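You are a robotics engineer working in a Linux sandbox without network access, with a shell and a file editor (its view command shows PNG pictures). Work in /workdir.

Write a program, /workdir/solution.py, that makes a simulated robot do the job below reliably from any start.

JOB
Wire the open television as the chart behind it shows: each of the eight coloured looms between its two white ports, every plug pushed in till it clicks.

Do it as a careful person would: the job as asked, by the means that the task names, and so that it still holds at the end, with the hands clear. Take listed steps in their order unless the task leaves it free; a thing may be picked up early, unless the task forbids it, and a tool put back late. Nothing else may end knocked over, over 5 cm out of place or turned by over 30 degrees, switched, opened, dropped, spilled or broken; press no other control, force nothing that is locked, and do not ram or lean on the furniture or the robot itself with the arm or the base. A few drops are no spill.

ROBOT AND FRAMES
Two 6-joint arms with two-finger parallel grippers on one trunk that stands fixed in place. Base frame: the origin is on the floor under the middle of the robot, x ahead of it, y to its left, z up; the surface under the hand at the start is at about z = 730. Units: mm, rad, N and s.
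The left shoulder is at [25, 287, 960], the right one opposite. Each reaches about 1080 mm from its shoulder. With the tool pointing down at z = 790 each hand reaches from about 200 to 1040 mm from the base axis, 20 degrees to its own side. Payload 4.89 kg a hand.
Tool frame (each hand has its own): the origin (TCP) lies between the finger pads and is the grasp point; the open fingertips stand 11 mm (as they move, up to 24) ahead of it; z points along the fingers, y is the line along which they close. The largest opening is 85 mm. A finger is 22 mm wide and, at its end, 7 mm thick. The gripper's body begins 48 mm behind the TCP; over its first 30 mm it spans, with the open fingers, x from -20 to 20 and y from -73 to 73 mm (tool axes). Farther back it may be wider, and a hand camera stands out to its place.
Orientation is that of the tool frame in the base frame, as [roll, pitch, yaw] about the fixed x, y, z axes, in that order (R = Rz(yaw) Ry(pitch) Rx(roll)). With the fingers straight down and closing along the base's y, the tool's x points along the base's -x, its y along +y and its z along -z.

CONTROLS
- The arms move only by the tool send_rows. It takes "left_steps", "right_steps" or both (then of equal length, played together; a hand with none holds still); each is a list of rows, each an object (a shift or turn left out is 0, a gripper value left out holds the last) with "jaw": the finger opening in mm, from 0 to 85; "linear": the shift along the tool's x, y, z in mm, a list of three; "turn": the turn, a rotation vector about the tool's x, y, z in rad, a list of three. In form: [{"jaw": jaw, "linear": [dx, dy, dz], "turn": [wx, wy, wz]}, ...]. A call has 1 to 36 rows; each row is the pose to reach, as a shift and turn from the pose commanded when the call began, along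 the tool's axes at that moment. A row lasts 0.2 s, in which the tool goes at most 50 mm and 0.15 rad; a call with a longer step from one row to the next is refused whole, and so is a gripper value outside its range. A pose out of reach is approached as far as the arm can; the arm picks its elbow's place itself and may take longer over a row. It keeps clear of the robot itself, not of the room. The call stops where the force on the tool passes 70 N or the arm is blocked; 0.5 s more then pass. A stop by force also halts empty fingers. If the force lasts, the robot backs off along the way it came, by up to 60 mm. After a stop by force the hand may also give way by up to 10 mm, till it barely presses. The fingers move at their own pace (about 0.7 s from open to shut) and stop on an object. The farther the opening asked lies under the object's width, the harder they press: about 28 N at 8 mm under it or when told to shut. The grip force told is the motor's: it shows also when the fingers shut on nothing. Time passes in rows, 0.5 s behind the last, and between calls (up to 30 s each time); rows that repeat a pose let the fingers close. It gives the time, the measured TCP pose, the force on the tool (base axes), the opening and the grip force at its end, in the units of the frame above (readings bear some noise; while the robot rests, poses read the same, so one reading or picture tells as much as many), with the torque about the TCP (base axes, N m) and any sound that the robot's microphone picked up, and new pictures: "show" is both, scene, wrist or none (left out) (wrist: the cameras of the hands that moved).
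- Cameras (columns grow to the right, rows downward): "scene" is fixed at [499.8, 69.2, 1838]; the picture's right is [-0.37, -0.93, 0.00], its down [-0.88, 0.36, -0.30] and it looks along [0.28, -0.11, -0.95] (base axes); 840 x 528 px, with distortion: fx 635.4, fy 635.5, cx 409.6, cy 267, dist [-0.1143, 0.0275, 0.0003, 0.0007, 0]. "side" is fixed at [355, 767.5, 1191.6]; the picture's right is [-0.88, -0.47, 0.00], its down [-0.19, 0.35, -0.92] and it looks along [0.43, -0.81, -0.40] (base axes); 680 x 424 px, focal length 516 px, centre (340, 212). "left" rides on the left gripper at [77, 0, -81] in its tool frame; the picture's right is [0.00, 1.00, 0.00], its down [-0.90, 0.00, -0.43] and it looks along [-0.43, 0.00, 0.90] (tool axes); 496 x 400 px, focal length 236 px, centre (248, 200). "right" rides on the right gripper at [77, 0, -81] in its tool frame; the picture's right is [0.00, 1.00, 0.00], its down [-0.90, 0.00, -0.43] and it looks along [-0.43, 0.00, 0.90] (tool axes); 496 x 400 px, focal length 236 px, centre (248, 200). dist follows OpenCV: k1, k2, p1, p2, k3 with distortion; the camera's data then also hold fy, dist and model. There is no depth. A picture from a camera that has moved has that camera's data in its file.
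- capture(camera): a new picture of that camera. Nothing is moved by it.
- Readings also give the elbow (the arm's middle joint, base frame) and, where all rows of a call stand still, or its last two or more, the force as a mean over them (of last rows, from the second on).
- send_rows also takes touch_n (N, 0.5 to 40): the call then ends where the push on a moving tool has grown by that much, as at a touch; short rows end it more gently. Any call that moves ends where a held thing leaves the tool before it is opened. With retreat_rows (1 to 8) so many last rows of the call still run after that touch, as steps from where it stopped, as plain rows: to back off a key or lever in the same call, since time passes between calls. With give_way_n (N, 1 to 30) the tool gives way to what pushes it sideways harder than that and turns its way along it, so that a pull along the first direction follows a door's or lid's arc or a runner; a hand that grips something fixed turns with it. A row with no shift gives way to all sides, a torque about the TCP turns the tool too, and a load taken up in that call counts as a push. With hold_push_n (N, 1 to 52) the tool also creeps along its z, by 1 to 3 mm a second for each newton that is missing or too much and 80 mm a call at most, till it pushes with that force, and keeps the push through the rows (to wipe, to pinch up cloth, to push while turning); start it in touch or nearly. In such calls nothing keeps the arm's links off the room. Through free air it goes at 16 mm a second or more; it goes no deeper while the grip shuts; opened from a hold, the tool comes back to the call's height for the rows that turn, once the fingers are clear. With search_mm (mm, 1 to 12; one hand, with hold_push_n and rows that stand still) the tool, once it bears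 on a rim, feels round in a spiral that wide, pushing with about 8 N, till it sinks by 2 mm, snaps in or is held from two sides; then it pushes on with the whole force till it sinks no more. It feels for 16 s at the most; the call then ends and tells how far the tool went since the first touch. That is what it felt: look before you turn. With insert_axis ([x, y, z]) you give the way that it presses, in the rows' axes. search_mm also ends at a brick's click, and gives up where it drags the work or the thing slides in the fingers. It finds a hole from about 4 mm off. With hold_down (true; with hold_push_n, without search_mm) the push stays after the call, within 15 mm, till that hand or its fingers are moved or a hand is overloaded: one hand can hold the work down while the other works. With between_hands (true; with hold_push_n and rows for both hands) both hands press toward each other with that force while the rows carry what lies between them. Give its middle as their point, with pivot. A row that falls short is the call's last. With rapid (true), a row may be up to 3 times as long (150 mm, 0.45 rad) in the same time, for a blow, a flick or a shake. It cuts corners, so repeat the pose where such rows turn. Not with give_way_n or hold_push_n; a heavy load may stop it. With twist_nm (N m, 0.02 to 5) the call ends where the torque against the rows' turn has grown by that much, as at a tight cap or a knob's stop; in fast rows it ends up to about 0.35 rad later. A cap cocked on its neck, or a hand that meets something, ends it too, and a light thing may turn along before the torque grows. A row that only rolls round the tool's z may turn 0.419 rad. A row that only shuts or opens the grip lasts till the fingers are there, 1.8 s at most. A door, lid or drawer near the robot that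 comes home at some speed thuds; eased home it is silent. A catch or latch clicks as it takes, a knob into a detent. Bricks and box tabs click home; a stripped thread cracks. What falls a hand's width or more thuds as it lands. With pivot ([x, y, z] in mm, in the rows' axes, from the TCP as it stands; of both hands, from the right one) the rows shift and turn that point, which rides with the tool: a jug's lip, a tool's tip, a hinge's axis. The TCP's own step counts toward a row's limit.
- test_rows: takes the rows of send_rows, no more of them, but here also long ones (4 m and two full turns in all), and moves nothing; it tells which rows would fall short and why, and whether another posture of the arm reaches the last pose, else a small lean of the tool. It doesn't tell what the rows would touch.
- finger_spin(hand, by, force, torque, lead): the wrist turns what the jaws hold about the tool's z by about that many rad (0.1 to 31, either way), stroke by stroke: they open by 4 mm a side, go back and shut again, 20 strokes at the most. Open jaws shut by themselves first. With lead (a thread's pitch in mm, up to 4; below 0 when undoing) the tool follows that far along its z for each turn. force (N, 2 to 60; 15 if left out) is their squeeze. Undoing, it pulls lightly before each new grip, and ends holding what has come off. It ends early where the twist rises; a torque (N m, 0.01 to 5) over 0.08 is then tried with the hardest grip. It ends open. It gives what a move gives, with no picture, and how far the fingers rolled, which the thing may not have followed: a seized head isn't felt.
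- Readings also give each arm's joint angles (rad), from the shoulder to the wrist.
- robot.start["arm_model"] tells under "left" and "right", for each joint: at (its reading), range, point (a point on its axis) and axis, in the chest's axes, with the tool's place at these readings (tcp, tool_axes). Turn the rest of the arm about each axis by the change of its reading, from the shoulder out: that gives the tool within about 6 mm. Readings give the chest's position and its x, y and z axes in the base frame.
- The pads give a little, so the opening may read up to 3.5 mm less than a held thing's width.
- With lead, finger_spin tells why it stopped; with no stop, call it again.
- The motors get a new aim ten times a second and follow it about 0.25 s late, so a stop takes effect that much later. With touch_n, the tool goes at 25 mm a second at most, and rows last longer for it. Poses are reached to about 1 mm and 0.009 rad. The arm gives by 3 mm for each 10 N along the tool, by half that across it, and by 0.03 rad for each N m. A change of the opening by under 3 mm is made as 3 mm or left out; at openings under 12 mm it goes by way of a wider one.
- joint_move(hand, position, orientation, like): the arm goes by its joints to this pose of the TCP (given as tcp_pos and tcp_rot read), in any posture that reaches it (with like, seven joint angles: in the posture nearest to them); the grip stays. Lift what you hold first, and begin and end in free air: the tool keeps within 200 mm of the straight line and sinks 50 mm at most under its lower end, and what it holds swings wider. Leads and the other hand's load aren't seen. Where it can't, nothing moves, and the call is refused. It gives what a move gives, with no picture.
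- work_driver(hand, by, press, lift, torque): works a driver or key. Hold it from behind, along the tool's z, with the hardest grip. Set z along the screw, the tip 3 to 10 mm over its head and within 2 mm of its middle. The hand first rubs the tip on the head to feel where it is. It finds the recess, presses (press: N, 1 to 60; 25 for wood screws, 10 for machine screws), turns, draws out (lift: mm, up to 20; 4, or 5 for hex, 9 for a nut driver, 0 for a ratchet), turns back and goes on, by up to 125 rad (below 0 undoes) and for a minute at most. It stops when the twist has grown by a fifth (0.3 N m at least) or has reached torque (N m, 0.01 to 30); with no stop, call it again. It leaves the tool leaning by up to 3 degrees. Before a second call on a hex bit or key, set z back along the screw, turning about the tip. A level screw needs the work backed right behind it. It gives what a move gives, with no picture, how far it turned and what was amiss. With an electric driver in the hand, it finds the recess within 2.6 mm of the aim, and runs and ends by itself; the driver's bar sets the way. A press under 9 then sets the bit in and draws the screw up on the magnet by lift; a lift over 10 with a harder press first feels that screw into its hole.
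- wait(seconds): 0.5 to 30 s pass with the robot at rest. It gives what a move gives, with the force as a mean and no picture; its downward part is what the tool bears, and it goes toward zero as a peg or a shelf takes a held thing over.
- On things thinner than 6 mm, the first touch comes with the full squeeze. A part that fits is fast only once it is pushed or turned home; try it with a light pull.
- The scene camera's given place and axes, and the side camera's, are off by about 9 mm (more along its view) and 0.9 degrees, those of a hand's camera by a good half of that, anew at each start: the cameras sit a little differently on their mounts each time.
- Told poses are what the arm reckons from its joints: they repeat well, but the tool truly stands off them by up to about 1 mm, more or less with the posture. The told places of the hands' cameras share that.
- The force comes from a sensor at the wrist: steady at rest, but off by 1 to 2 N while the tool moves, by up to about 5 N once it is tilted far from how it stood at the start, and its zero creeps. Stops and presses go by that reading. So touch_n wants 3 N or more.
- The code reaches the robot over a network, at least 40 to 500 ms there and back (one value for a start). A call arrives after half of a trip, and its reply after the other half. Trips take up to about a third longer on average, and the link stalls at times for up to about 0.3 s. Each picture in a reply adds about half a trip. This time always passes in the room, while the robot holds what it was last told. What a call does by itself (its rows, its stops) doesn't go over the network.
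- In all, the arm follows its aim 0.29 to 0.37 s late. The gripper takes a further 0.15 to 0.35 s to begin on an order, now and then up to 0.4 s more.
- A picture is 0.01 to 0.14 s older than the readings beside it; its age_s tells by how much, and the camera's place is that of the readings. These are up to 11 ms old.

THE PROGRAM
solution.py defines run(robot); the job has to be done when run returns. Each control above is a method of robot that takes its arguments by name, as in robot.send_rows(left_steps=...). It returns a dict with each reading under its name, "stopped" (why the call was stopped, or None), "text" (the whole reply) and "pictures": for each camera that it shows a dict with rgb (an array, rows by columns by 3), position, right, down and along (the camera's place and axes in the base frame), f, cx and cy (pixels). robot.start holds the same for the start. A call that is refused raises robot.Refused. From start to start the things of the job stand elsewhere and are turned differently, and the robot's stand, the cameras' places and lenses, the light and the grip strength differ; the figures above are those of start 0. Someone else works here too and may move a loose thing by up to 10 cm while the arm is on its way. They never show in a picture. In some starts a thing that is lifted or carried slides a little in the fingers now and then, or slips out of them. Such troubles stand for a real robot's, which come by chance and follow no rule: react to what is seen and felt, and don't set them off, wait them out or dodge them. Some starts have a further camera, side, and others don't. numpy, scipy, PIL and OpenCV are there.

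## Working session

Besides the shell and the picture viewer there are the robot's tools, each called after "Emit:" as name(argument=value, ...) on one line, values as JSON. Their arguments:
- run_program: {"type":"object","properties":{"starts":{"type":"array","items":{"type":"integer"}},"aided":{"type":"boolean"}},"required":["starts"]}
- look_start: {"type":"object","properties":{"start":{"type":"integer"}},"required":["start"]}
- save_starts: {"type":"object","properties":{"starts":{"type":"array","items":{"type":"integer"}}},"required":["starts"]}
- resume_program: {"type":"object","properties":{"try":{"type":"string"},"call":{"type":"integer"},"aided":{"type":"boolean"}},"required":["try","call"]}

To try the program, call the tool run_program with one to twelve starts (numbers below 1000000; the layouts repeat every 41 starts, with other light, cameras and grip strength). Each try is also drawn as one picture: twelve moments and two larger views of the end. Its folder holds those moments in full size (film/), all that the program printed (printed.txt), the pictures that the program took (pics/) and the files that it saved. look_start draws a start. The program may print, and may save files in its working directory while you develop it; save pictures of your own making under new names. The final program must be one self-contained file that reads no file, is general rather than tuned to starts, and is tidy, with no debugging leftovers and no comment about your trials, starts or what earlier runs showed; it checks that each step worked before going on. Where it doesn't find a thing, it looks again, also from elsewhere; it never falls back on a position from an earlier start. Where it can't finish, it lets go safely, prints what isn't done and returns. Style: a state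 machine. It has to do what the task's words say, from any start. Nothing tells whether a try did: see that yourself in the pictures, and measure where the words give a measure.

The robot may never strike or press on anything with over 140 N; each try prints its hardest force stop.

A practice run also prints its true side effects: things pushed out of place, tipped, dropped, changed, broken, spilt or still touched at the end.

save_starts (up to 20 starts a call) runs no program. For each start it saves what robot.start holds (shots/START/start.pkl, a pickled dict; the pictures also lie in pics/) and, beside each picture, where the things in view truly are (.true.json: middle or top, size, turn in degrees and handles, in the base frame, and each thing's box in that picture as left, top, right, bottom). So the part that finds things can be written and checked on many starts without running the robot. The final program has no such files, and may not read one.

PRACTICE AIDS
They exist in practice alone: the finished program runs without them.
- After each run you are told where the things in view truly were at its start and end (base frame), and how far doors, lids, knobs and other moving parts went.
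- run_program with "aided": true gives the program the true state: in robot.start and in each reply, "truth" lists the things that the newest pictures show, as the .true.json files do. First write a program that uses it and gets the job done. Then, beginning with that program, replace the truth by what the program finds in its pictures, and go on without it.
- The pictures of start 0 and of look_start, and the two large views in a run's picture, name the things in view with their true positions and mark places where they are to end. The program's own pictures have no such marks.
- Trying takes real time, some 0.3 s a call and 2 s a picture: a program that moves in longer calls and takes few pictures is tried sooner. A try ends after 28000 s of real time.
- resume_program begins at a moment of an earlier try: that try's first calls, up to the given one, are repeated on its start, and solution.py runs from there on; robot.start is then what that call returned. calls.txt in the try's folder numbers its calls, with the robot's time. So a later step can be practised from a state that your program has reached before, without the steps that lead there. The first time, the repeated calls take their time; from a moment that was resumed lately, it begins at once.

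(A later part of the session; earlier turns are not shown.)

```bash
cd /workdir/dev; cat parts/p3.py parts/p4.py parts/p5.py
```

```text
# ---------------------------------------------------- fitting edge models

RISING, FALLING, ANY, OUTLINE = range(4)


class Edges:
    """Points along the edges of a model.  Each has its edge's direction, the
    direction across it, and the kind of change that is expected that way."""

    def __init__(self):
        self.parts = []

    def add(self, start, end, across, kind, facing=UP, spacing=2.0):
        """The edge shows to a camera on the side that it is facing."""
        start, end = np.asarray(start, float), np.asarray(end, float)
        length = norm(end - start)
        for share in np.linspace(0, 1, max(2, int(length / spacing) + 1)):
            self.parts.append((start + share * (end - start),
                               (end - start) / length, across, facing, kind))

    def close(self):
        columns = [np.array(column) for column in zip(*self.parts)]
        self.points, self.along, self.across, self.facing, self.kind = columns
        return self


@dataclass
class Matches:
    """Model points, and the lines in a picture on which they should lie."""
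    view: View
    points: np.ndarray
    normals: np.ndarray
    targets: np.ndarray
    sought: int

    def misses(self, model_to_camera):
        pixels = self.view.pixels(apply(model_to_camera, self.points))
        return np.sum((pixels - self.targets) * self.normals, axis=1)

    def share_met(self, model_to_camera, tolerance=0.8):
        met = np.abs(self.misses(model_to_camera)) < tolerance
        return met.sum() / max(self.sought, 1)


def match_edges(view, edges, visible, model_to_camera, reach, likeness=None):
    """Seek each visible edge point up to reach pixels across its edge."""
    def pixels(points):
        return view.pixels(apply(model_to_camera, points))

    spots = pixels(edges.points)
    along = pixels(edges.points + 0.1 * edges.along) - spots
    along /= norm(along, axis=1, keepdims=True) + 1e-9
    normals = along[:, ::-1] * (1, -1)
    across = pixels(edges.points + 0.1 * edges.across) - spots
    normals *= np.sign(np.sum(normals * across, axis=1, keepdims=True))
    points, kind = edges.points[visible], edges.kind[visible, None]
    spots, along, normals = spots[visible], along[visible], normals[visible]
    if not visible.any():
        return Matches(view, points, normals, spots, 0)

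    offsets = np.arange(-reach - 1, reach + 1.01, 0.25)
    lines = spots[:, None] + offsets[:, None] * normals[:, None]
    profile = np.mean([sample(view.rgb, lines + side * along[:, None])
                       for side in (-1, 0, 1)], axis=0)
    change, offsets = profile[:, 4:] - profile[:, :-4], offsets[2:-2]
    brighter = change @ (0.3, 0.5, 0.2)
    strength = np.select([kind == RISING, kind == FALLING],
                         [brighter, -brighter], norm(change, axis=2) / 1.5)
    merit = strength * np.exp(-0.5 * (offsets / reach) ** 2)
    if likeness is not None:
        lines, step = lines[:, 2:-2], 1.5 * normals[:, None]
        inside, outside = (sample(likeness, lines + side * step)
                           for side in (1, -1))
        merit *= np.where(kind == OUTLINE, np.maximum(inside - outside, 0), 1)
    peak = np.zeros(strength.shape, bool)
    peak[:, 1:-1] = ((strength[:, 1:-1] >= strength[:, :-2])
                     & (strength[:, 1:-1] > strength[:, 2:]))
    merit = np.where(peak, merit, 0)
    best = merit.argmax(axis=1)[:, None]
    height = np.take_along_axis(strength, best, axis=1)
    weight = (np.maximum(strength - 0.6 * height, 0)
              * (np.abs(offsets - offsets[best]) < 1.3))
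    offset = (weight * offsets).sum(axis=1) / (weight.sum(axis=1) + 1e-9)
    found = merit.max(axis=1) > 5
    targets = spots + offset[:, None] * normals
    return Matches(view, points[found], normals[found], targets[found],
                   len(points))


def solve_step(misses, slack, scale, guess=None):
    """The nudge that best meets the edges; slack is its expected size."""
    slack = np.asarray(slack, float)
    step = 0 * slack if guess is None else guess
    for _ in range(4):
        now = misses(step)
        slopes = np.transpose([(misses(step + 1e-3 * change) - now) / 1e-3
                               for change in np.diag(slack)])
        weight = 1 / (scale ** 2 + now ** 2) / (1 + (now / 3 / scale) ** 2)
        normal = slopes.T @ (slopes * weight[:, None]) + np.eye(len(slack))
        pull = slopes.T @ (weight * now) + step / slack
        step = step - slack * np.linalg.solve(normal, pull)
    return step


# ------------------------------------------------ finding the television

def television_edges():
    edges = Edges()
    for name, (x0, x1, y0, y1) in BOARDS.items():
        if name.startswith("SPK"):
            continue
        for start, end, inward in (((x0, y0 + 4), (x0, y1 - 4), AWAY),
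                                   ((x1, y0 + 4), (x1, y1 - 4), TOWARD),
                                   ((x0 + 4, y0), (x1 - 4, y0), LEFTWARD),
                                   ((x0 + 4, y1), (x1 - 4, y1), RIGHTWARD)):
            if start[0] < 100:
                edges.add((*start, BOARD), (*end, BOARD), heading(inward), ANY,
                          heading(inward) + 0.02 * UP, spacing=6)
    for loom in LOOMS:
        for port in loom.ports:
            add_port_edges(edges, port, loom.width)
    return edges.close()


def add_port_edges(edges, port, width):
    place = frame((port.x, port.y, BOARD), port.inward)
    inward, left = place[:3, 0], place[:3, 1]
    mouth, half, top = width / 2 - 0.75, width / 2 + 1.27, PORT_TOP - BOARD

    def add(start, end, across, kind, facing):
        edges.add(apply(place, start), apply(place, end), across, kind, facing)

    open_side = -inward - 0.4 * UP
    add((0, 1 - mouth, 1.85), (0, mouth - 1, 1.85), UP, FALLING, open_side)
    add((0, 1 - mouth, 9.7), (0, mouth - 1, 9.7), -UP, FALLING, open_side)
    add((0.94, 2 - half, top), (0.94, half - 2, top), inward, RISING,
        inward - 0.3 * UP)
    for side in (-1, 1):
        add((0, side * mouth, 3.3), (0, side * mouth, 8.2), -side * left,
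            FALLING, open_side)
    if port.name == "LIGHT":
        return
    back = PORT_DEPTH - 0.94
    add((back, 2 - half, top), (back, half - 2, top), -inward, RISING,
        -inward - 0.6 * UP)
    for side in (-1, 1):
        y = side * (half - 0.94)
        add((2, y, top), (PORT_DEPTH - 2, y, top), -side * left, RISING,
            -side * left - 0.6 * UP)


TELEVISION = television_edges()


def chroma(rgb):
    logs = np.log(rgb + 4.0)
    return logs[..., :2] - logs[..., 1:]


def find_boards(view, area, yaws):
    """The place of the orange and green boards within an area, as a frame,
    and the share of their faces that was seen there."""
    cell = 2.5
    xs, ys = np.arange(*area[:2], cell), np.arange(*area[2:], cell)
    x, y = np.meshgrid(xs, ys, indexing="ij")
    points = np.dstack([x, y, np.full_like(x, BOARD)])
    red, green = np.moveaxis(chroma(view.read(view.rgb, points)), -1, 0)
    free = view.shows(points)
    seen = {("POWER", "SWITCH"): free & (red > 0.15) & (green > 0.35),
            ("MAIN", "PANEL"): free & (red < -0.3) & (green > 0.15)}
    rows, columns = 64, 96
    x, y = np.mgrid[-rows:rows + 1, -columns:columns + 1] * cell
    best = (-np.inf, None)
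    for yaw in yaws:
        u = x * np.cos(yaw) + y * np.sin(yaw)
        v = y * np.cos(yaw) - x * np.sin(yaw)
        score = faces = 0
        for names, image in seen.items():
            face = np.any([within(BOARDS[name], u, v) for name in names], 0)
            pattern = np.where(face, 1.0, -within(CASE, u, v).astype(float))
            score += cv2.matchTemplate(np.float32(image), np.float32(pattern),
                                       cv2.TM_CCORR)
            faces += face.sum()
        i, j = np.unravel_index(score.argmax(), score.shape)
        if score[i, j] / faces > best[0]:
            best = (score[i, j] / faces,
                    frame((xs[i + rows], ys[j + columns], 0), yaw))
    return best[::-1]


def match_television(view, reach, farthest=380.0):
    camera = view.camera
    sight = camera[:3, 3] - TELEVISION.points
    visible = ((np.sum(sight * TELEVISION.facing, axis=1) > 0)
               & (norm(sight, axis=1) < farthest)
               & view.shows(TELEVISION.points))
    return match_edges(view, TELEVISION, visible, inv(camera), reach)


def register(view, slack, reaches, farthest=380.0):
    """Correct a view's pose so that the television's edges fit it."""
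    for reach in reaches:
        matches = match_television(view, reach, farthest)
        view.correction = np.eye(4)
        tool, mount = view.tool, view.hand.mount
        view.correction = nudge(solve_step(
            lambda step: matches.misses(inv(tool @ nudge(step) @ mount)),
            slack, scale=reach / 3))
    return matches


def register_widely(view):
    """Register a view whose pose may be two centimetres off.  Gives the
    matches and the share of the edges that they meet."""
    across = range(-21, 22, 7)
    best = (None, -1.0)
    for shift in sorted(itertools.product(across, across, (0, -9, 9)), key=norm):
        view.correction = frame(shift)
        matches = register(view, [10] * 3 + [0.02] * 3, (6, 4, 3, 2, 1.5))
        share = matches.share_met(inv(view.camera))
        if share > best[1]:
            best = (matches, share)
        if share > 0.75:
            break
    view.correction = np.eye(4)
    return best


def solve_mounts(hands, start, sightings):
    """Solve for the cameras' mounts and the television's place at once."""
    def adopt(step):
        for index, hand in enumerate(hands):
            hand.base_to_tv = frame(step[:3], step[3]) @ start
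            hand.mount = hand.told_mount @ nudge(step[4 + 6 * index:][:6])

    def misses(step):
        adopt(step)
        return np.concatenate([seen.misses(inv(seen.view.camera)) for seen in sightings])

    for seen in sightings:
        seen.view.correction = np.eye(4)
    slack = [15, 15, 0.01, 0.04] + ([6] * 3 + [0.012] * 3) * len(hands)
    step = None
    for scale in (20, 5, 2, 0.7):
        step = solve_step(misses, slack, scale, step)
    adopt(step)


def calibrate(hands, views):
    """Fit the cameras to views of the television, the clearest views first.
    Gives the share of the edges that are met, for the poorer camera."""
    start = hands[0].base_to_tv
    for kept in (3, 4):
        sightings = []
        for hand in hands:
            found = [register_widely(view) for view in views if view.hand is hand]
            sightings += [seen for seen, _ in sorted(found, key=lambda pair: -pair[1])[:kept]]
        solve_mounts(hands, start, sightings)
    for _ in range(2):
        solve_mounts(hands, start, [register(view, [3] * 3 + [0.01] * 3, (3, 2, 1.5, 1.5))
                                    for view in views])
    return min(np.mean([match_television(view, 1.5).share_met(inv(view.camera))
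                        for view in views if view.hand is hand]) for hand in hands)


def balance_white(hand, views):
    """Scale the camera's channels so that the steel pan is grey and the
    white board has a set brightness."""
    def colour(area, height):
        x, y = np.mgrid[area[0]:area[1]:3.0, area[2]:area[3]:3.0]
        points = np.dstack([x, y, np.full_like(x, height)])
        return np.median(np.vstack([view.read(view.rgb, points)[view.shows(points)]
                                    for view in views]), axis=0)

    grey = colour((-80, -10, -190, 190), PAN)
    white = colour((-125, -110, 12, 68), BOARD)
    hand.gain = np.float32(200 / grey / np.mean(white / grey))


# ------------------------------------------------------- seeing the looms

HIDDEN, ON_BENCH, ON_PAN = range(3)
NO_LOOM, UNSEEN = -1, -2
SHEENS = (0, 45)
COARSEST_SCALE = 0.7


def floor_image(view):
    """For each pixel, whether it shows the bench, the pan or neither."""
    image = np.full(view.clear.shape, HIDDEN, np.uint8)
    to_camera = inv(view.camera)

    def paint(corners, value):
        view.paint(image, apply(to_camera, corners), value)

    paint(box_corners(BENCH_AREA[:2], BENCH_AREA[2:], (BENCH,)), ON_BENCH)
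    chart = box_corners((0, 20), (-CHART_HALF, CHART_HALF), (BENCH, CHART_TOP))
    chart[:, 0] += CHART_FOOT + CHART_SLOPE * (chart[:, 2] - BENCH)
    paint(chart, HIDDEN)
    paint(box_corners(CASE[:2], CASE[2:], (BENCH, PAN)), HIDDEN)
    paint(box_corners(PAN_AREA[:2], PAN_AREA[2:], (PAN,)), ON_PAN)
    for (x0, x1, y0, y1), foot, top in SOLIDS:
        paint(box_corners((x0 - 1, x1 + 1), (y0 - 1, y1 + 1), (foot, top)), HIDDEN)
    image[view.clear == 0] = HIDDEN
    return image


def floor_colour(rgb, floor):
    """The colour that the bare floor would have at each pixel."""
    result = np.full_like(rgb, 100)
    tint = chroma(rgb)
    shown = [kind for kind in (ON_BENCH, ON_PAN) if np.sum(floor == kind) > 300]
    for kind in sorted(shown, key=lambda kind: -np.sum(floor == kind)):
        area = floor == kind
        bare = area & (norm(tint - np.median(tint[area], axis=0), axis=2) < 0.13)
        weighted = np.dstack([rgb * bare[..., None], bare]).astype(np.float32)
        spread = (cv2.GaussianBlur(weighted, (0, 0), 6)
                  + 0.02 * cv2.blur(weighted, (91, 91))
                  + 1e-4 * weighted.mean(axis=(0, 1)))
        colour = spread[..., :3] / (spread[..., 3:] + 1e-9)
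        fresh = area | (result == 100).all(axis=2)
        result[fresh] = colour[fresh]
    return result


def shade_image(ground, floor):
    """How much of the usual light falls on the floor at each pixel."""
    light, shade = ground.sum(axis=2), np.ones(floor.shape, np.float32)
    for area in (floor == ON_BENCH, floor == ON_PAN):
        if area.any():
            shade[area] = np.clip(light[area] / np.median(light[area]) / 0.8, 0.45, 1)
    return shade[..., None]


class Colours:
    """A view taken apart: each pixel as a blend of one loom and the floor."""

    def __init__(self, view):
        self.view, self.floor = view, floor_image(view)
        rows, columns = np.indices(self.floor.shape)
        self.spots = view.locate(columns, rows, PLUG_HALF
                                 + np.where(self.floor == ON_BENCH, BENCH, PAN))
        self.scale = view.scale(self.spots)
        rgb = cv2.GaussianBlur(view.rgb, (0, 0), 0.7) * view.hand.gain
        ground = floor_colour(rgb, self.floor)
        shade = shade_image(ground, self.floor)
        rgb, ground = rgb / shade, ground / shade

        def extended(colour):
            """A fourth channel asks that the shares add up to about one."""
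            return np.concatenate([colour, np.full_like(colour[..., :1], 22)], -1)

        def dot(a, b):
            return np.einsum("...i,...i", a, b)

        rgb, ground = extended(rgb), extended(ground)
        gg, gp, pp = dot(ground, ground), dot(ground, rgb), dot(rgb, rgb)
        shares, misfits = [], []
        for loom, sheen in itertools.product(LOOMS, SHEENS):
            colour = extended(np.float32(loom.colour) + sheen)
            cc, cg, cp = colour @ colour, ground @ colour, rgb @ colour
            bare = np.maximum((cc * gp - cg * cp) / (cc * gg - cg * cg), 0)
            own = np.maximum((cp - bare * cg) / cc, 0)
            share = own / (own + bare + 1e-6)
            misfit = np.sqrt(np.maximum(pp - own * cp - bare * gp, 0))
            shares.append(share)
            misfits.append(np.where(share > (0.7 if sheen else 0), misfit, np.inf))
        shares, misfits = (np.reshape(stack, (len(LOOMS), len(SHEENS), *gg.shape))
                           for stack in (shares, misfits))
        shares = np.where(misfits[:, 0] <= misfits[:, 1], shares[:, 0], shares[:, 1])
        misfits = misfits.min(axis=1)
        plain = np.sqrt(np.maximum(pp - gp * gp / gg, 0))
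        coloured = (plain > 9) & (rgb[..., :3].max(axis=2) > 34)
        fits = coloured & (misfits < np.minimum(misfits.min(axis=0) + 5,
                                                0.7 * plain))
        self.shares = np.float32(shares * fits)
        best = misfits.argmin(axis=0)
        share = np.take_along_axis(self.shares, best[None], axis=0)[0]
        self.labels = np.where(share > 0.35, best, NO_LOOM)

    def likeness(self, loom):
        return self.shares[LOOMS.index(loom)]


# ------------------------------------------------------- seeing the plugs

STRIP_FROM, STRIP_TO = -2.45, 2.9
BEVEL = 0.2


def plug_boxes(loom):
    """The low and high corners of a plug's body and of its nose."""
    half = loom.width / 2
    return np.array([[(PLUG_REAR, -half, -PLUG_HALF), (PLUG_SHOULDER, half, PLUG_HALF)],
                     [(PLUG_SHOULDER, 1.5 - half, -NOSE_HALF),
                      (PLUG_NOSE, half - 1.5, NOSE_HALF)]])


def crossings(points, eye, box):
    """Whether each point's line of sight meets a box before or behind it."""
    sight = points - eye + 1e-6
    near, far = (box[0] + 0.05 - eye) / sight, (box[1] - 0.05 - eye) / sight
    enter = np.minimum(near, far).max(axis=1)
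    meets = enter < np.maximum(near, far).min(axis=1)
    return meets & (enter < 1), meets & (enter >= 1)


def plug_edges(loom, eye, with_strips):
    """A plug's edges as they show from an eye, given in the plug's frame,
    and which of their points are in sight."""
    edges, axes = Edges(), np.eye(3)
    boxes = plug_boxes(loom) + [[[BEVEL], [-BEVEL]], [[0], [0]]]
    for box, (i, j, k) in itertools.product(boxes, ((0, 1, 2), (1, 2, 0), (2, 0, 1))):
        for high_j, high_k in itertools.product((0, 1), (0, 1)):
            start = box[0].copy()
            start[[j, k]] = box[high_j, j], box[high_k, k]
            end = start + axes[i] * (box[1, i] - box[0, i])
            faces = axes[[j, k]] * [[2 * high_j - 1], [2 * high_k - 1]]
            facing = faces @ (eye - start) / norm(eye - start)
            if facing.max() > 0 and not 0 < facing.min() < 0.2:
                edges.add(start + axes[i], end - axes[i], -faces[facing.argmin()],
                          ANY if facing.min() > 0 else OUTLINE, spacing=1.2)
    top = np.sign(eye[2]) * PLUG_HALF
    pitch = loom.width / (loom.pins + 1)
    for y in (np.arange(loom.pins) - (loom.pins - 1) / 2) * pitch:
        if with_strips:
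            for x in (STRIP_FROM, STRIP_TO):
                edges.add((x, y - 0.1, top), (x, y + 0.1, top), axes[0], ANY)
    edges.close()
    visible = np.ones(len(edges.points), bool)
    for box in boxes:
        before, behind = crossings(edges.points, eye, box)
        visible &= ~before
        edges.kind[behind] = ANY
    x, y, z = edges.points.T
    wires = (x < PLUG_REAR + 0.5) & (np.abs(y) < loom.width / 2 - 1.5) & (z * top < 0)
    return edges, visible & ~wires


def match_plug(colours, loom, plug, reach, held=False):
    view = colours.view
    eye = apply(inv(plug), view.camera[:3, 3])
    edges, visible = plug_edges(loom, eye, norm(eye) < 210 and reach <= 2)
    if not held:
        visible &= view.shows(apply(plug, edges.points))
    return match_edges(view, edges, visible, inv(view.camera) @ plug, reach,
                       colours.likeness(loom))


def fit_plug(pictures, loom, guess, slack, reaches=(3, 2, 1.5, 1.5), held=False):
    """Refine a plug's frame in one or more pictures.  Also gives the share
    of its edges that were met."""
    plug = guess
    for reach in reaches:
        found = [(match_plug(colours, loom, plug, reach, held),
                  inv(colours.view.camera)) for colours in pictures]
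        plug = guess @ nudge(solve_step(
            lambda step: np.concatenate([matches.misses(camera @ guess @ nudge(step))
                                         for matches, camera in found]),
            slack, scale=reach / 2.5))
    met = sum(matches.share_met(camera @ plug) * matches.sought
              for matches, camera in found)
    return plug, met / max(sum(matches.sought for matches, _ in found), 40)


def plug_evidence(colours, loom):
    """An image: +1 for the loom, -1 for anything else, 0 where hidden."""
    own = np.uint8(colours.likeness(loom) > 0.45)
    own = cv2.morphologyEx(own, cv2.MORPH_CLOSE, np.ones((5, 5), np.uint8))
    evidence = np.float32(own) * 2 - 1
    evidence[colours.floor == HIDDEN] *= 0.3
    evidence[colours.view.clear == 0] = 0
    return evidence


def plug_pattern(view, loom, plug, corner, size):
    """How a plug, the wires behind it and the ground around it would count."""
    body, nose = (box_corners(*box.T) for box in plug_boxes(loom))
    half = loom.width / 2
    around = box_corners((PLUG_REAR - 3, PLUG_NOSE + 7), (-half - 3, half + 3), (-5, 5))
    wake = box_corners((PLUG_REAR - 9, PLUG_REAR), (1 - half, half - 1), (-5, 3))
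    wires = np.vstack([box_corners((PLUG_REAR,), (3 - half, half - 3), (0, 2)),
                       box_corners((PLUG_REAR - 9,), (-1, 1), (-1, 1))])
    strips = box_corners((STRIP_FROM - 0.5, STRIP_TO + 0.5), (1 - half, half - 1), (PLUG_HALF,))
    pattern = np.zeros((size, size), np.float32)
    for corners, value in ((around, -0.7), (wake, 0), (wires, 0.7), (nose, 1), (body, 1),
                           (strips, 0)):
        outline = view.project(apply(plug, corners)) - corner
        cv2.fillConvexPoly(pattern, cv2.convexHull(np.int32(outline * 8)), value, shift=3)
    return pattern


def cord_behind(colours, loom, plug):
    """How much more of the loom's colour trails behind a plug than ahead."""
    radius, angle = np.mgrid[17:36:3.0, -0.5:0.51:0.04]
    fan = np.dstack([radius * np.cos(angle), radius * np.sin(angle), 0 * angle - 2])
    behind, ahead = (
        np.minimum(colours.view.read(colours.likeness(loom), apply(plug, fan * (way, 1, 1)))
                   .max(axis=1), 0.5).mean() for way in (-1, 1))
    return 2 * (behind - ahead)


def seek_plug(colours, loom, spot, evidence, radius=9.0):
    """The best frame for a plug that lies near a spot, and how well its
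    outline agrees with the picture."""
    view = colours.view
    middle = np.array([spot[0], spot[1], floor_height(*spot[:2]) + PLUG_HALF])
    scale, centre = view.scale(middle), view.project(middle)
    half, play = int(34 * scale), int(radius * scale)
    size = 2 * half + 1
    area = cv2.warpAffine(evidence, np.c_[np.eye(2), half + play - centre],
                          (size + 2 * play,) * 2)
    trials = []
    for yaw in np.radians(np.arange(0, 360, 10)):
        pattern = plug_pattern(view, loom, frame(middle, yaw), centre - half, size)
        scores = cv2.matchTemplate(area, pattern, cv2.TM_CCORR) / np.abs(pattern).sum()
        _, score, _, place = cv2.minMaxLoc(scores)
        plug = frame(view.locate(*(centre + place - play), middle[2]), yaw)
        trials.append((score + 0.2 * cord_behind(colours, loom, plug), plug, score))
    return max(trials, key=lambda trial: trial[0])[1:]


def colour_agrees(view, loom, plug):
    """Whether the plain part of a plug's top has this loom's colour."""
    patch = box_corners((-10.5, -8, -5.5), (-3, 0, 3), (np.sign(plug[2, 2]) * PLUG_HALF,))
    if abs(roll_of(plug)) > np.pi / 4:
        patch = box_corners((-9, -4, 1), (np.sign(plug[2, 1]) * loom.width / 2,), (-2, 0, 2))
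    seen = np.median(view.read(view.rgb, apply(plug, patch)), axis=0) * view.hand.gain

    def unlikeness(other):
        colours = np.add(other.colour, np.linspace(0, SHEENS[1], 4)[:, None])
        tint = np.arcsinh(chroma(seen) / 0.6) - np.arcsinh(chroma(colours) / 0.6)
        light = 0.5 * np.log((seen.sum() + 1) / colours.sum(axis=1))
        return norm(np.c_[tint, light], axis=1).min()

    return unlikeness(loom) < min(map(unlikeness, LOOMS)) + 0.08


def plug_corners(loom, plug, margin=0.0):
    half = loom.width / 2 + margin
    return apply(plug, box_corners((PLUG_REAR - margin, PLUG_NOSE + margin),
                                   (-half, half), (-PLUG_HALF, PLUG_HALF)))


def in_sight(view, loom, plug, margin):
    return (view.shows(plug_corners(loom, plug, margin)).all()
            and view.scale(plug[:3, 3]) > COARSEST_SCALE)


@dataclass(eq=False)
class Plug:
    """A loose plug, as last seen."""
    loom: Loom
    frame: np.ndarray
    score: float


def plug_candidates(colours, loom, taken):
    """What could be plugs of a loom, apart from those at the frames that are
    taken.  A plug is thicker than its cord."""
    view, evidence = colours.view, plug_evidence(colours, loom)
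    thickness = cv2.distanceTransform(np.uint8(evidence > 0), cv2.DIST_L2, 5) / colours.scale
    thickness[(colours.floor == HIDDEN) | (colours.scale < COARSEST_SCALE)] = 0
    for _ in range(5):
        _, peak, _, pixel = cv2.minMaxLoc(thickness)
        if peak < 3.4:
            break
        spot, scale = colours.spots[pixel[::-1]], colours.scale[pixel[::-1]]
        cv2.circle(thickness, pixel, int(15 * scale), 0, -1)
        if any(distance(frame(spot), other) < 22 for other in taken):
            continue
        guess, score = seek_plug(colours, loom, spot, evidence, 11)
        if score > 0.28:
            plug, met = fit_plug([colours], loom, guess, [2, 2, 0.1, 1e-3, 1e-3, 0.1], (2, 1.5))
            if score + met > 0.65 and colour_agrees(view, loom, plug):
                yield Plug(loom, plug, score + met)


def find_plugs(colours, looms, taken):
    """The plugs that a picture shows whole, the clearest first."""
    found = []
    candidates = [plug for loom in looms for plug in plug_candidates(colours, loom, taken)]
    for plug in sorted(candidates, key=lambda plug: -plug.score):
        if all(distance(plug.frame, other.frame) > (24 if other.loom is plug.loom else 11)
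               for other in found):
            found.append(plug)
    return [plug for plug in found if in_sight(colours.view, plug.loom, plug.frame, 2)]


def measure_plug(pictures, loom, near):
    """A plug's place and tilt from two close pictures; None if it is gone."""
    found = [seek_plug(colours, loom, near[:3, 3], plug_evidence(colours, loom), 14)
             for colours in pictures]
    if min(score for _, score in found) < 0.3:
        return None
    eyes = [colours.view.camera[:3, 3] for colours in pictures]
    rays = [(plug[:3, 3] - eye) / norm(plug[:3, 3] - eye)
            for (plug, _), eye in zip(found, eyes)]
    across = [np.eye(3) - np.outer(ray, ray) for ray in rays]
    middle = np.linalg.solve(sum(across), sum(a @ eye for a, eye in zip(across, eyes)))
    best, score = max(found, key=lambda entry: entry[1])

    def fit(guess):
        return fit_plug(pictures, loom, guess, [3, 3, 1.5, 0.15, 0.1, 0.15])

    fits = [fit(best)] + [fit(frame(middle, yaw_of(best), pitch)) for pitch in (0, -0.2, 0.2)]
    if max(met for _, met in fits) < 0.75:
        for tilts in itertools.product((-0.3, 0, 0.3), (-0.6, -0.2, 0, 0.2, 0.6),
                                       (0, -0.45, 0.45, -1.1, 1.1, np.pi / 2)):
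            plug, met = fit(frame(middle, yaw_of(best) + tilts[0], *tilts[1:]))
            fits.append((plug, met - 0.1))
    plug, met = max(fits, key=lambda entry: entry[1])
    if met < 0.3 or not colour_agrees(pictures[-1].view, loom, plug):
        return None
    return Plug(loom, plug, score + met)


def stands_out(pictures, loom, port):
    """How far a plug stands out of its port; infinite if it is not there."""
    seat, results = port.seat(), []
    for colours in pictures:
        if in_sight(colours.view, loom, seat, 0) and colours.view.scale(seat[:3, 3]) > 1.05:
            plug, met = fit_plug([colours], loom, seat, [3, 0.4, 0.2, 0.02, 0.02, 0.05],
                                 (6, 4, 2, 1.5))
            there = met > 0.2 and colour_agrees(colours.view, loom, plug)
            results.append(-difference(seat, plug)[0] if there else np.inf)
    return min(results, default=0.0)
```

```bash
cd /workdir/dev; cat parts/p6.py parts/p7.py
```

```text
# -------------------------------------------------------------- the layout

CELL = 1.5


class Layout:
    """What is known of the looms: the ports that are filled, the loose plugs,
    a map of the colours on the floor, and the cords traced on that map."""

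    def __init__(self):
        x, y = np.mgrid[BENCH_AREA[0]:BENCH_AREA[1]:CELL,
                        BENCH_AREA[2]:BENCH_AREA[3]:CELL]
        self.points = np.dstack([x, y, floor_height(x, y) + CORD / 2])
        self.floor = np.where(within(CASE, x, y), ON_PAN, ON_BENCH)
        self.bare = (within(PAN_AREA, x, y) | ~within(CASE, x, y))
        self.bare &= within(BENCH_AREA, x, y, -CELL)
        for rectangle, _, _ in SOLIDS:
            self.bare &= ~within(rectangle, x, y)
        self.labels = np.full(x.shape, UNSEEN)
        self.seated, self.plugs, self.cords = set(), [], {}

    def cells(self, points):
        index = np.rint((np.asarray(points)[..., :2] - self.points[0, 0, :2]) / CELL)
        index = np.clip(index, 0, np.subtract(self.labels.shape, 1)).astype(int)
        return index[..., 0], index[..., 1]

    def seats(self, loom):
        return [port.seat() for port in loom.ports if port in self.seated]

    def open_ports(self, loom):
        return [port for port in loom.ports if port not in self.seated]

    def loose(self, loom):
        return [plug for plug in self.plugs if plug.loom is loom]

    def ends(self, loom):
        return self.seats(loom) + [plug.frame for plug in self.loose(loom)]

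    def add(self, plug):
        """A new sighting replaces older ones at that place, and the poorest
        if the loom would have more than two plugs."""
        rivals = [old for old in self.loose(plug.loom)
                  if distance(old.frame, plug.frame) > 24]
        rivals = sorted([plug, *rivals], key=lambda rival: -rival.score)
        self.plugs = [old for old in self.plugs if old.loom is not plug.loom]
        self.plugs += rivals[:len(self.open_ports(plug.loom))]

    def forget(self, loom):
        self.plugs = [plug for plug in self.plugs if plug.loom is not loom]
        self.labels[self.labels == LOOMS.index(loom)] = UNSEEN

    def supposing(self, plug):
        """The layout as it would be if this were its loom's one loose plug."""
        other = copy(self)
        other.plugs = [old for old in self.plugs if old.loom is not plug.loom] + [plug]
        other.cords = {loom: cord for loom, cord in self.cords.items() if loom is not plug.loom}
        return other

    def update(self, colours):
        view = colours.view
        floor, labels = (view.read(np.int16(image), self.points, cv2.INTER_NEAREST)
                         for image in (colours.floor, colours.labels))
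        seen = (floor == self.floor) & (view.scale(self.points) > COARSEST_SCALE)
        self.labels[seen] = labels[seen]
        self.plugs = [plug for plug in self.plugs
                      if not in_sight(view, plug.loom, plug.frame, 5)]
        for plug in find_plugs(colours, filter(self.open_ports, LOOMS),
                               [port.seat() for port in self.seated]):
            self.add(plug)

    def trace_cords(self):
        self.cords = {loom: self.trace(loom) for loom in LOOMS if self.ends(loom)}

    def trace(self, loom):
        """The points of a cord from its first known end to the other, or as
        far as it can be followed."""
        own = self.labels == LOOMS.index(loom)
        middle = np.minimum(ndimage.gaussian_filter(np.float32(own), 0.8) / 0.8, 1)
        toll = (1 + (1 - middle) * np.where(self.labels == NO_LOOM, 9, 3)).ravel()
        width = own.shape[1]
        steps = {1: 1.0, width - 1: 1.41, width: 1.0, width + 1: 1.41}
        graph = sparse.diags([(toll[:-k] + toll[k:]) * length * CELL / 2
                              for k, length in steps.items()], list(steps), format="csr")
        roots = [np.ravel_multi_index(self.cells(apply(end, (PLUG_REAR - 2, 0, 0))), own.shape)
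                 for end in self.ends(loom)]
        costs, previous = dijkstra(graph, False, roots[0], True, limit=5 * loom.span)
        points = self.points.reshape(-1, 3)
        if len(roots) > 1 and np.isfinite(costs[roots[1]]):
            path = [roots[1]]
        else:
            gain = norm(points - points[roots[0]], axis=1) - 0.3 * costs
            path = [gain.argmax()]
        while previous[path[-1]] >= 0:
            path.append(previous[path[-1]])
        return ndimage.gaussian_filter1d(points[path[::-1]], 2, axis=0, mode="nearest")

    def outline(self, loom):
        """Points along a loom's cord and over its plugs."""
        x, y = np.mgrid[PLUG_REAR:PLUG_NOSE:2.0, 2 - loom.width / 2:loom.width / 2 - 1:2.0]
        face = np.dstack([x, y, 0 * x]).reshape(-1, 3)
        return np.vstack([self.cords.get(loom, np.empty((0, 3))),
                          *[apply(end, face) for end in self.ends(loom)]])

    def covering(self, upper, lower):
        """The point at which one loom lies on another, if it does.  Where
        two looms meet, the upper one's colour shows."""
        one, other = self.outline(upper), self.outline(lower)
        meet = cdist(one[:, :2], other[:, :2]) < 2
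        points = np.vstack([one[meet.any(axis=1)], other[meet.any(axis=0)]])
        above, below = (self.labels[self.cells(points)] == LOOMS.index(loom)
                        for loom in (upper, lower))
        return points[above].mean(axis=0) if above.sum() > 1.5 * below.sum() + 1 else None

    def covers(self, loom):
        """The unwired looms that lie on this one, and where they do."""
        points = {other: self.covering(other, loom) for other in LOOMS
                  if other is not loom and self.open_ports(other)}
        return {other: point for other, point in points.items() if point is not None}

    def room(self, loom):
        """Two maps of distances: to the nearest solid thing or plug of
        another loom, and to the nearest cord of another loom."""
        plugs, cords = np.ones((2, *self.labels.shape), bool)
        for other in LOOMS:
            for end in self.seats(other) if other is loom else self.ends(other):
                plugs[self.cells(plug_corners(other, end))] = False
            if other is not loom and other in self.cords:
                cords[self.cells(self.cords[other])] = False
        return [CELL * cv2.distanceTransform(np.uint8(free), cv2.DIST_L2, 5)
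                for free in (plugs & self.bare, cords)]


# --------------------------------------------------------------- obstacles

@lru_cache(maxsize=None)
def gripper_spheres(jaw):
    """Middles and radii: points on the fingers, balls for body and camera."""
    weights = [(np.outer((1 - u, u), np.outer((1 - v, v), (1 - w, w)))).ravel()
               for u in (0, 0.5) for v, w in ((0, 0), (1, 0), *[(i / 4, 1) for i in range(5)])]
    points = np.vstack([np.array(weights) @ piece for piece in finger_pieces(jaw)])
    balls = np.array([(0, 0, -95, 42), (0, 0, -135, 46), (0, 0, -180, 46),
                      (82, 0, -92, 34), (50, 0, -125, 28)], float)
    return np.vstack([points, balls[:, :3]]), np.r_[np.zeros(len(points)), balls[:, 3]]


def fixed_boxes():
    """The room and the set as boxes, each a frame and its half sizes.  The
    floors are sunk a little, since the fingertips work right above them."""
    x0, x1, y0, y1 = CASE
    rim = [((x0, PAN_AREA[0], y0, y1), BENCH, PAN), ((PAN_AREA[1], x1, y0, y1), BENCH, PAN),
           ((x0, x1, y0, PAN_AREA[2]), BENCH, PAN), ((x0, x1, PAN_AREA[3], y1), BENCH, PAN)]
    room = [(BENCH_AREA, 0, BENCH - 6), (CASE, BENCH, PAN - 6),
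            *[(wall, 0, 2500) for wall in (BACK_WALL, RIGHT_WALL, DOOR)]]
    for (x0, x1, y0, y1), foot, top in (*SOLIDS, *rim, *room):
        low, high = np.array([x0, y0, foot]), np.array([x1, y1, top])
        yield frame((low + high) / 2), (high - low) / 2
    chart = frame((CHART_FOOT, 0, BENCH), pitch=np.arctan(CHART_SLOPE))
    yield chart @ frame((40, 0, 165)), np.array([40, CHART_HALF + 3, 165])


class Obstacles:
    """All that a hand has to keep clear of."""

    def __init__(self, layout, apart_from=None):
        plugs = [(loom, seat) for loom in LOOMS for seat in layout.seats(loom)]
        plugs += [(plug.loom, plug.frame) for plug in layout.plugs if plug is not apart_from]
        boxes = [*fixed_boxes(), *[(place, (PLUG_NOSE, loom.width / 2, PLUG_HALF))
                                   for loom, place in plugs]]
        self.inverses = inv(np.array([place for place, _ in boxes]))
        self.halves = np.array([half for _, half in boxes], float)

    def gap(self, hand, tool, jaw):
        """How near the hand and the wrist come to anything."""
        middles, radii = gripper_spheres(round(jaw))
        middles = np.vstack([apply(tool, middles), hand.posture(tool)[3]])
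        local = self.inverses[:, :3, :3] @ middles.T + self.inverses[:, :3, 3:]
        outside = np.maximum(np.abs(local) - self.halves[..., None], 0)
        gaps = np.sqrt((outside ** 2).sum(axis=1).min(axis=0))
        return (gaps - np.r_[radii, [WRIST_RADIUS] * 3]).min()

    def cost(self, hand, tool, jaw):
        """Nothing where the hand has room; infinite where it cannot be."""
        if not hand.reaches(tool):
            return np.inf
        gap = self.gap(hand, tool, jaw)
        return np.inf if gap < 0.4 else 0.5 * max(0.0, 3 - gap)

    def passes(self, hand, waypoints, jaw, gap=0.2):
        return all(self.gap(hand, tool, jaw) >= gap for tool in hand.path(waypoints, 25))


# ------------------------------------------------------------------- grips

# Leans of the hand against a plug, with what they cost, and its rolls.
LEANS = {0: 0, 0.17: 0.25, -0.17: 0.2, 0.33: 0.8, -0.33: 0.6, 0.52: 1.5, -0.52: 1.3,
         0.72: 1.7, -0.68: 2.6, 0.92: 2.6}
ROLLS = (0, 0.1, -0.1, 0.2, -0.2, 0.35, -0.35, 0.5, -0.5, 0.65, -0.65, 0.8, -0.8)
FACES_COST, ENDS_COST = 5.0, 1.5
TIP_GAP = 1.0
RELEASE_PLAY = 6.0
PLAYS = {13: 0, 8: 0.4, 5.5: 1}


@dataclass(eq=False)
class Grip:
    """How a hand takes a piece of a loom: a plug by its sides or by its
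    ends, or a spot on the cord."""
    hand: Hand
    loom: Loom
    plug: Plug | None
    piece: np.ndarray
    tool: np.ndarray
    jaw: float
    cost: float
    by_ends: bool = False

    def __post_init__(self):
        self.take(self.tool)

    def take(self, tool):
        """Note where the piece sits in the tool.  The pads bring the sides
        of a plug in line with themselves."""
        self.held = inv(tool) @ self.piece
        if self.by_sides:
            self.held = centred(self.held)

    @property
    def by_sides(self):
        return self.plug is not None and not self.by_ends

    @property
    def width(self):
        if self.by_ends:
            return PLUG_NOSE - PLUG_REAR
        return self.loom.width if self.plug else CORD

    def holds(self):
        """Whether the opening of the shut fingers fits the piece."""
        if self.by_sides:
            return -0.9 < self.hand.jaw - self.width < 2
        return EMPTY_JAW < self.hand.jaw < self.width + 3

    def carrying(self, piece):
        """The tool's frame when the piece is at this one."""
        return piece @ inv(self.held)


def centred(held):
    """A plug's frame in the tool, once it lies flat between the pads."""
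    across = np.array([0, np.sign(held[1, 1]), 0])
    along = held[:3, 0] * (1, 0, 1) / np.hypot(held[0, 0], held[2, 0])
    result = frame(held[:3, 3] * (1, 0, 1))
    result[:3, :3] = np.transpose([along, across, np.cross(along, across)])
    return result


def along_pads(tool):
    """The steepest way up that runs along the pads."""
    way = UP - tool[2, 1] * tool[:3, 1]
    return way / norm(way)


def tip_corners(jaw):
    return box_corners((-11, 11), (-jaw / 2 - 8, jaw / 2 + 8), (fingertip(jaw),))


def leaning(yaw, lean, roll, camera_ahead):
    """A tool frame whose fingers lean toward yaw, the camera on either side."""
    tool = tool_frame((0, 0, 0), yaw, lean, roll)
    return tool @ frame(yaw=np.pi) if camera_ahead else tool


@lru_cache(maxsize=None)
def finger_place(loom, lean, camera_ahead, lift):
    """The tool in a plug's frame: the tips lift above its underside, and as
    far forward as leaves the port free."""
    tool = leaning(0, lean, 0, camera_ahead)
    tip = fingertip(loom.width)
    x, z = np.mgrid[-11:11.1:1.0, tip - 30:tip + 0.1:1.0]
    face = apply(tool, np.dstack([x, 0 * x, z]).reshape(-1, 3))
    rise = lift - PLUG_HALF - face[:, 2].min()
    front = face[face[:, 2] + rise < PORT_TOP - PORT_AXIS + 2, 0].max()
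    return shifted(tool, (PLUG_SHOULDER - 3.2 - front, 0, rise))


def bite(plug, tool):
    """The share of a plug's sides that the pads cover, on the poorer side."""
    half = plug.loom.width / 2
    sides = np.stack(np.meshgrid(np.arange(PLUG_REAR + 1, PLUG_SHOULDER, 2), (-half, half),
                                 np.arange(0.5 - PLUG_HALF, PLUG_HALF), indexing="ij"), -1)
    x, _, z = np.moveaxis(apply(inv(tool) @ plug.frame, sides), -1, 0)
    return ((np.abs(x) < 11) & (z < fingertip(2 * half))).mean(axis=(0, 2)).min()


def over_floor(tool, jaws, floor):
    """The tool, raised so that the fingertips stay above a height."""
    lowest = min(apply(tool, tip_corners(jaw))[:, 2].min() for jaw in jaws)
    return shifted(tool, max(0.0, floor - lowest) * UP)


def cords_in_reach(layout, loom, tool, jaw, piece):
    """How many points of cords lie where the fingers come down and shut."""
    count = 0
    for other, cord in layout.cords.items():
        if other is loom:
            cord = cord[norm(cord - piece[:3, 3], axis=1) > 36]
        local = apply(inv(tool), cord)
        count += np.sum((np.abs(local[:, 0]) < 14) & (np.abs(local[:, 1]) < jaw / 2 + 10)
                        & (local[:, 2] < fingertip(jaw) + 7))
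    return count


def plug_grips(layout, plug, hands):
    """The ways to take a plug by its sides, or by its faces if it is tipped."""
    loom, obstacles = plug.loom, Obstacles(layout, plug)
    place = frame(plug.frame[:3, 3], yaw_of(plug.frame), pitch_of(plug.frame))
    floor, tilt = floor_height(*place[:2, 3]), roll_of(plug.frame)
    rolls = [(roll, 3 * abs(roll) + 12 * max(0.0, abs(tilt - roll) - 0.1), True)
             for roll in ROLLS if abs(tilt - roll) < 0.4]
    if abs(tilt) > 0.6:
        rolls.append((0, FACES_COST, False))
    for hand, lean, ahead in itertools.product(hands, LEANS, (False, True)):
        best = None
        for (roll, cost, by_sides), play in itertools.product(rolls, PLAYS):
            cost, jaw = cost + LEANS[lean] + PLAYS[play], loom.width + play
            if best and best.cost <= cost:
                continue
            rolled, lift = place @ frame(roll=roll), -round(8 * abs(lean))
            deep = rolled @ finger_place(loom, lean, ahead, lift)
            tool = over_floor(deep, (jaw, loom.width), floor + (0 if roll else TIP_GAP))
            if cords_in_reach(layout, loom, tool, jaw, place):
                tool = over_floor(tool, (jaw,), floor + CORD + 0.6)
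                cost += 0.4
            lift = round(lift + (tool - deep)[2, 3], 1)
            if lift > 12:
                continue
            tool = rolled @ finger_place(loom, lean, ahead, lift)
            if not hand.reaches(tool, -30):
                break
            if by_sides:
                cost += np.interp(bite(plug, tool), (0.1, 0.25, 0.5), (9, 1, 0), left=np.inf)
            cost += obstacles.cost(hand, tool, jaw)
            if cost < (best.cost if best else np.inf):
                best = Grip(hand, loom, plug, place, tool, jaw, cost)
        if best:
            yield best


def end_grips(layout, plug, hands):
    """The ways to take a plug by nose and rear, for one that lies against
    something.  The fingertips stay above its cord."""
    obstacles, place = Obstacles(layout, plug), frame(plug.frame[:3, 3], yaw_of(plug.frame))
    jaw = PLUG_NOSE - PLUG_REAR + 9
    for hand, ahead in itertools.product(hands, (False, True)):
        grips = []
        for lean, aside in itertools.product((0, 0.12, -0.12), (0, 4, -4, 7, -7)):
            tool = place @ shifted(leaning(np.pi / 2, lean, 0, ahead), (0, aside, 0))
            tool = over_floor(tool, (jaw,), place[2, 3] + 0.5 - 6 * abs(lean))
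            cost = (ENDS_COST + 4 * abs(lean) + 0.1 * abs(aside) + obstacles.cost(hand, tool, jaw)
                    + 3 * bool(cords_in_reach(layout, plug.loom, tool, jaw, place)))
            if np.isfinite(cost):
                grips.append(Grip(hand, plug.loom, plug, place, tool, jaw, cost, by_ends=True))
        yield from sorted(grips, key=lambda grip: grip.cost)[:1]


def cord_grips(layout, loom, hands):
    """The ways to take a cord, if need be at a slant, near a loose end."""
    cord, obstacles = layout.cords.get(loom, ()), Obstacles(layout)
    spots = [(index, 1) for index in range(len(cord) - 14, 24, -8)]
    if not layout.seats(loom):
        spots = spots[:6] + [(index, -1) for index in range(14, min(60, len(cord) - 6), 8)]
    for (index, way), hand in itertools.product(spots, hands):
        shown = layout.labels[layout.cells(cord[index - 4:index + 5])]
        if np.mean(shown == LOOMS.index(loom)) < 0.5:
            continue
        piece = frame(cord[index], bearing_of(way * (cord[index + 5] - cord[index - 5])))
        remote = CELL * (len(cord) - index if way > 0 else index)
        grips = []
        for lean, skew, ahead in itertools.product(
                (0, 0.3, -0.3, 0.55, -0.55, 0.8, -0.8), (0, 0.4, -0.4, 0.75, -0.75), (False, True)):
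            cost = 0.015 * remote + 2 * abs(lean) + 2 * abs(skew)
            if grips and cost > min(grip.cost for grip in grips):
                continue
            jaw = 13 + (22 if lean else 30) * abs(skew)
            tool = leaning(yaw_of(piece) + skew, lean, 0, ahead)
            corners = apply(tool, tip_corners(CORD))
            lowest = corners[corners[:, 2] < corners[:, 2].min() + 0.1].mean(axis=0)
            tool = shifted(tool, cord[index] - lowest + (0.3 - CORD / 2) * UP)
            cost += obstacles.cost(hand, tool, jaw)
            if np.isfinite(cost):
                cost += 3 * bool(cords_in_reach(layout, loom, tool, jaw, piece))
                grips.append(Grip(hand, loom, None, piece, tool, jaw, cost))
        yield from sorted(grips, key=lambda grip: grip.cost)[:2]
```

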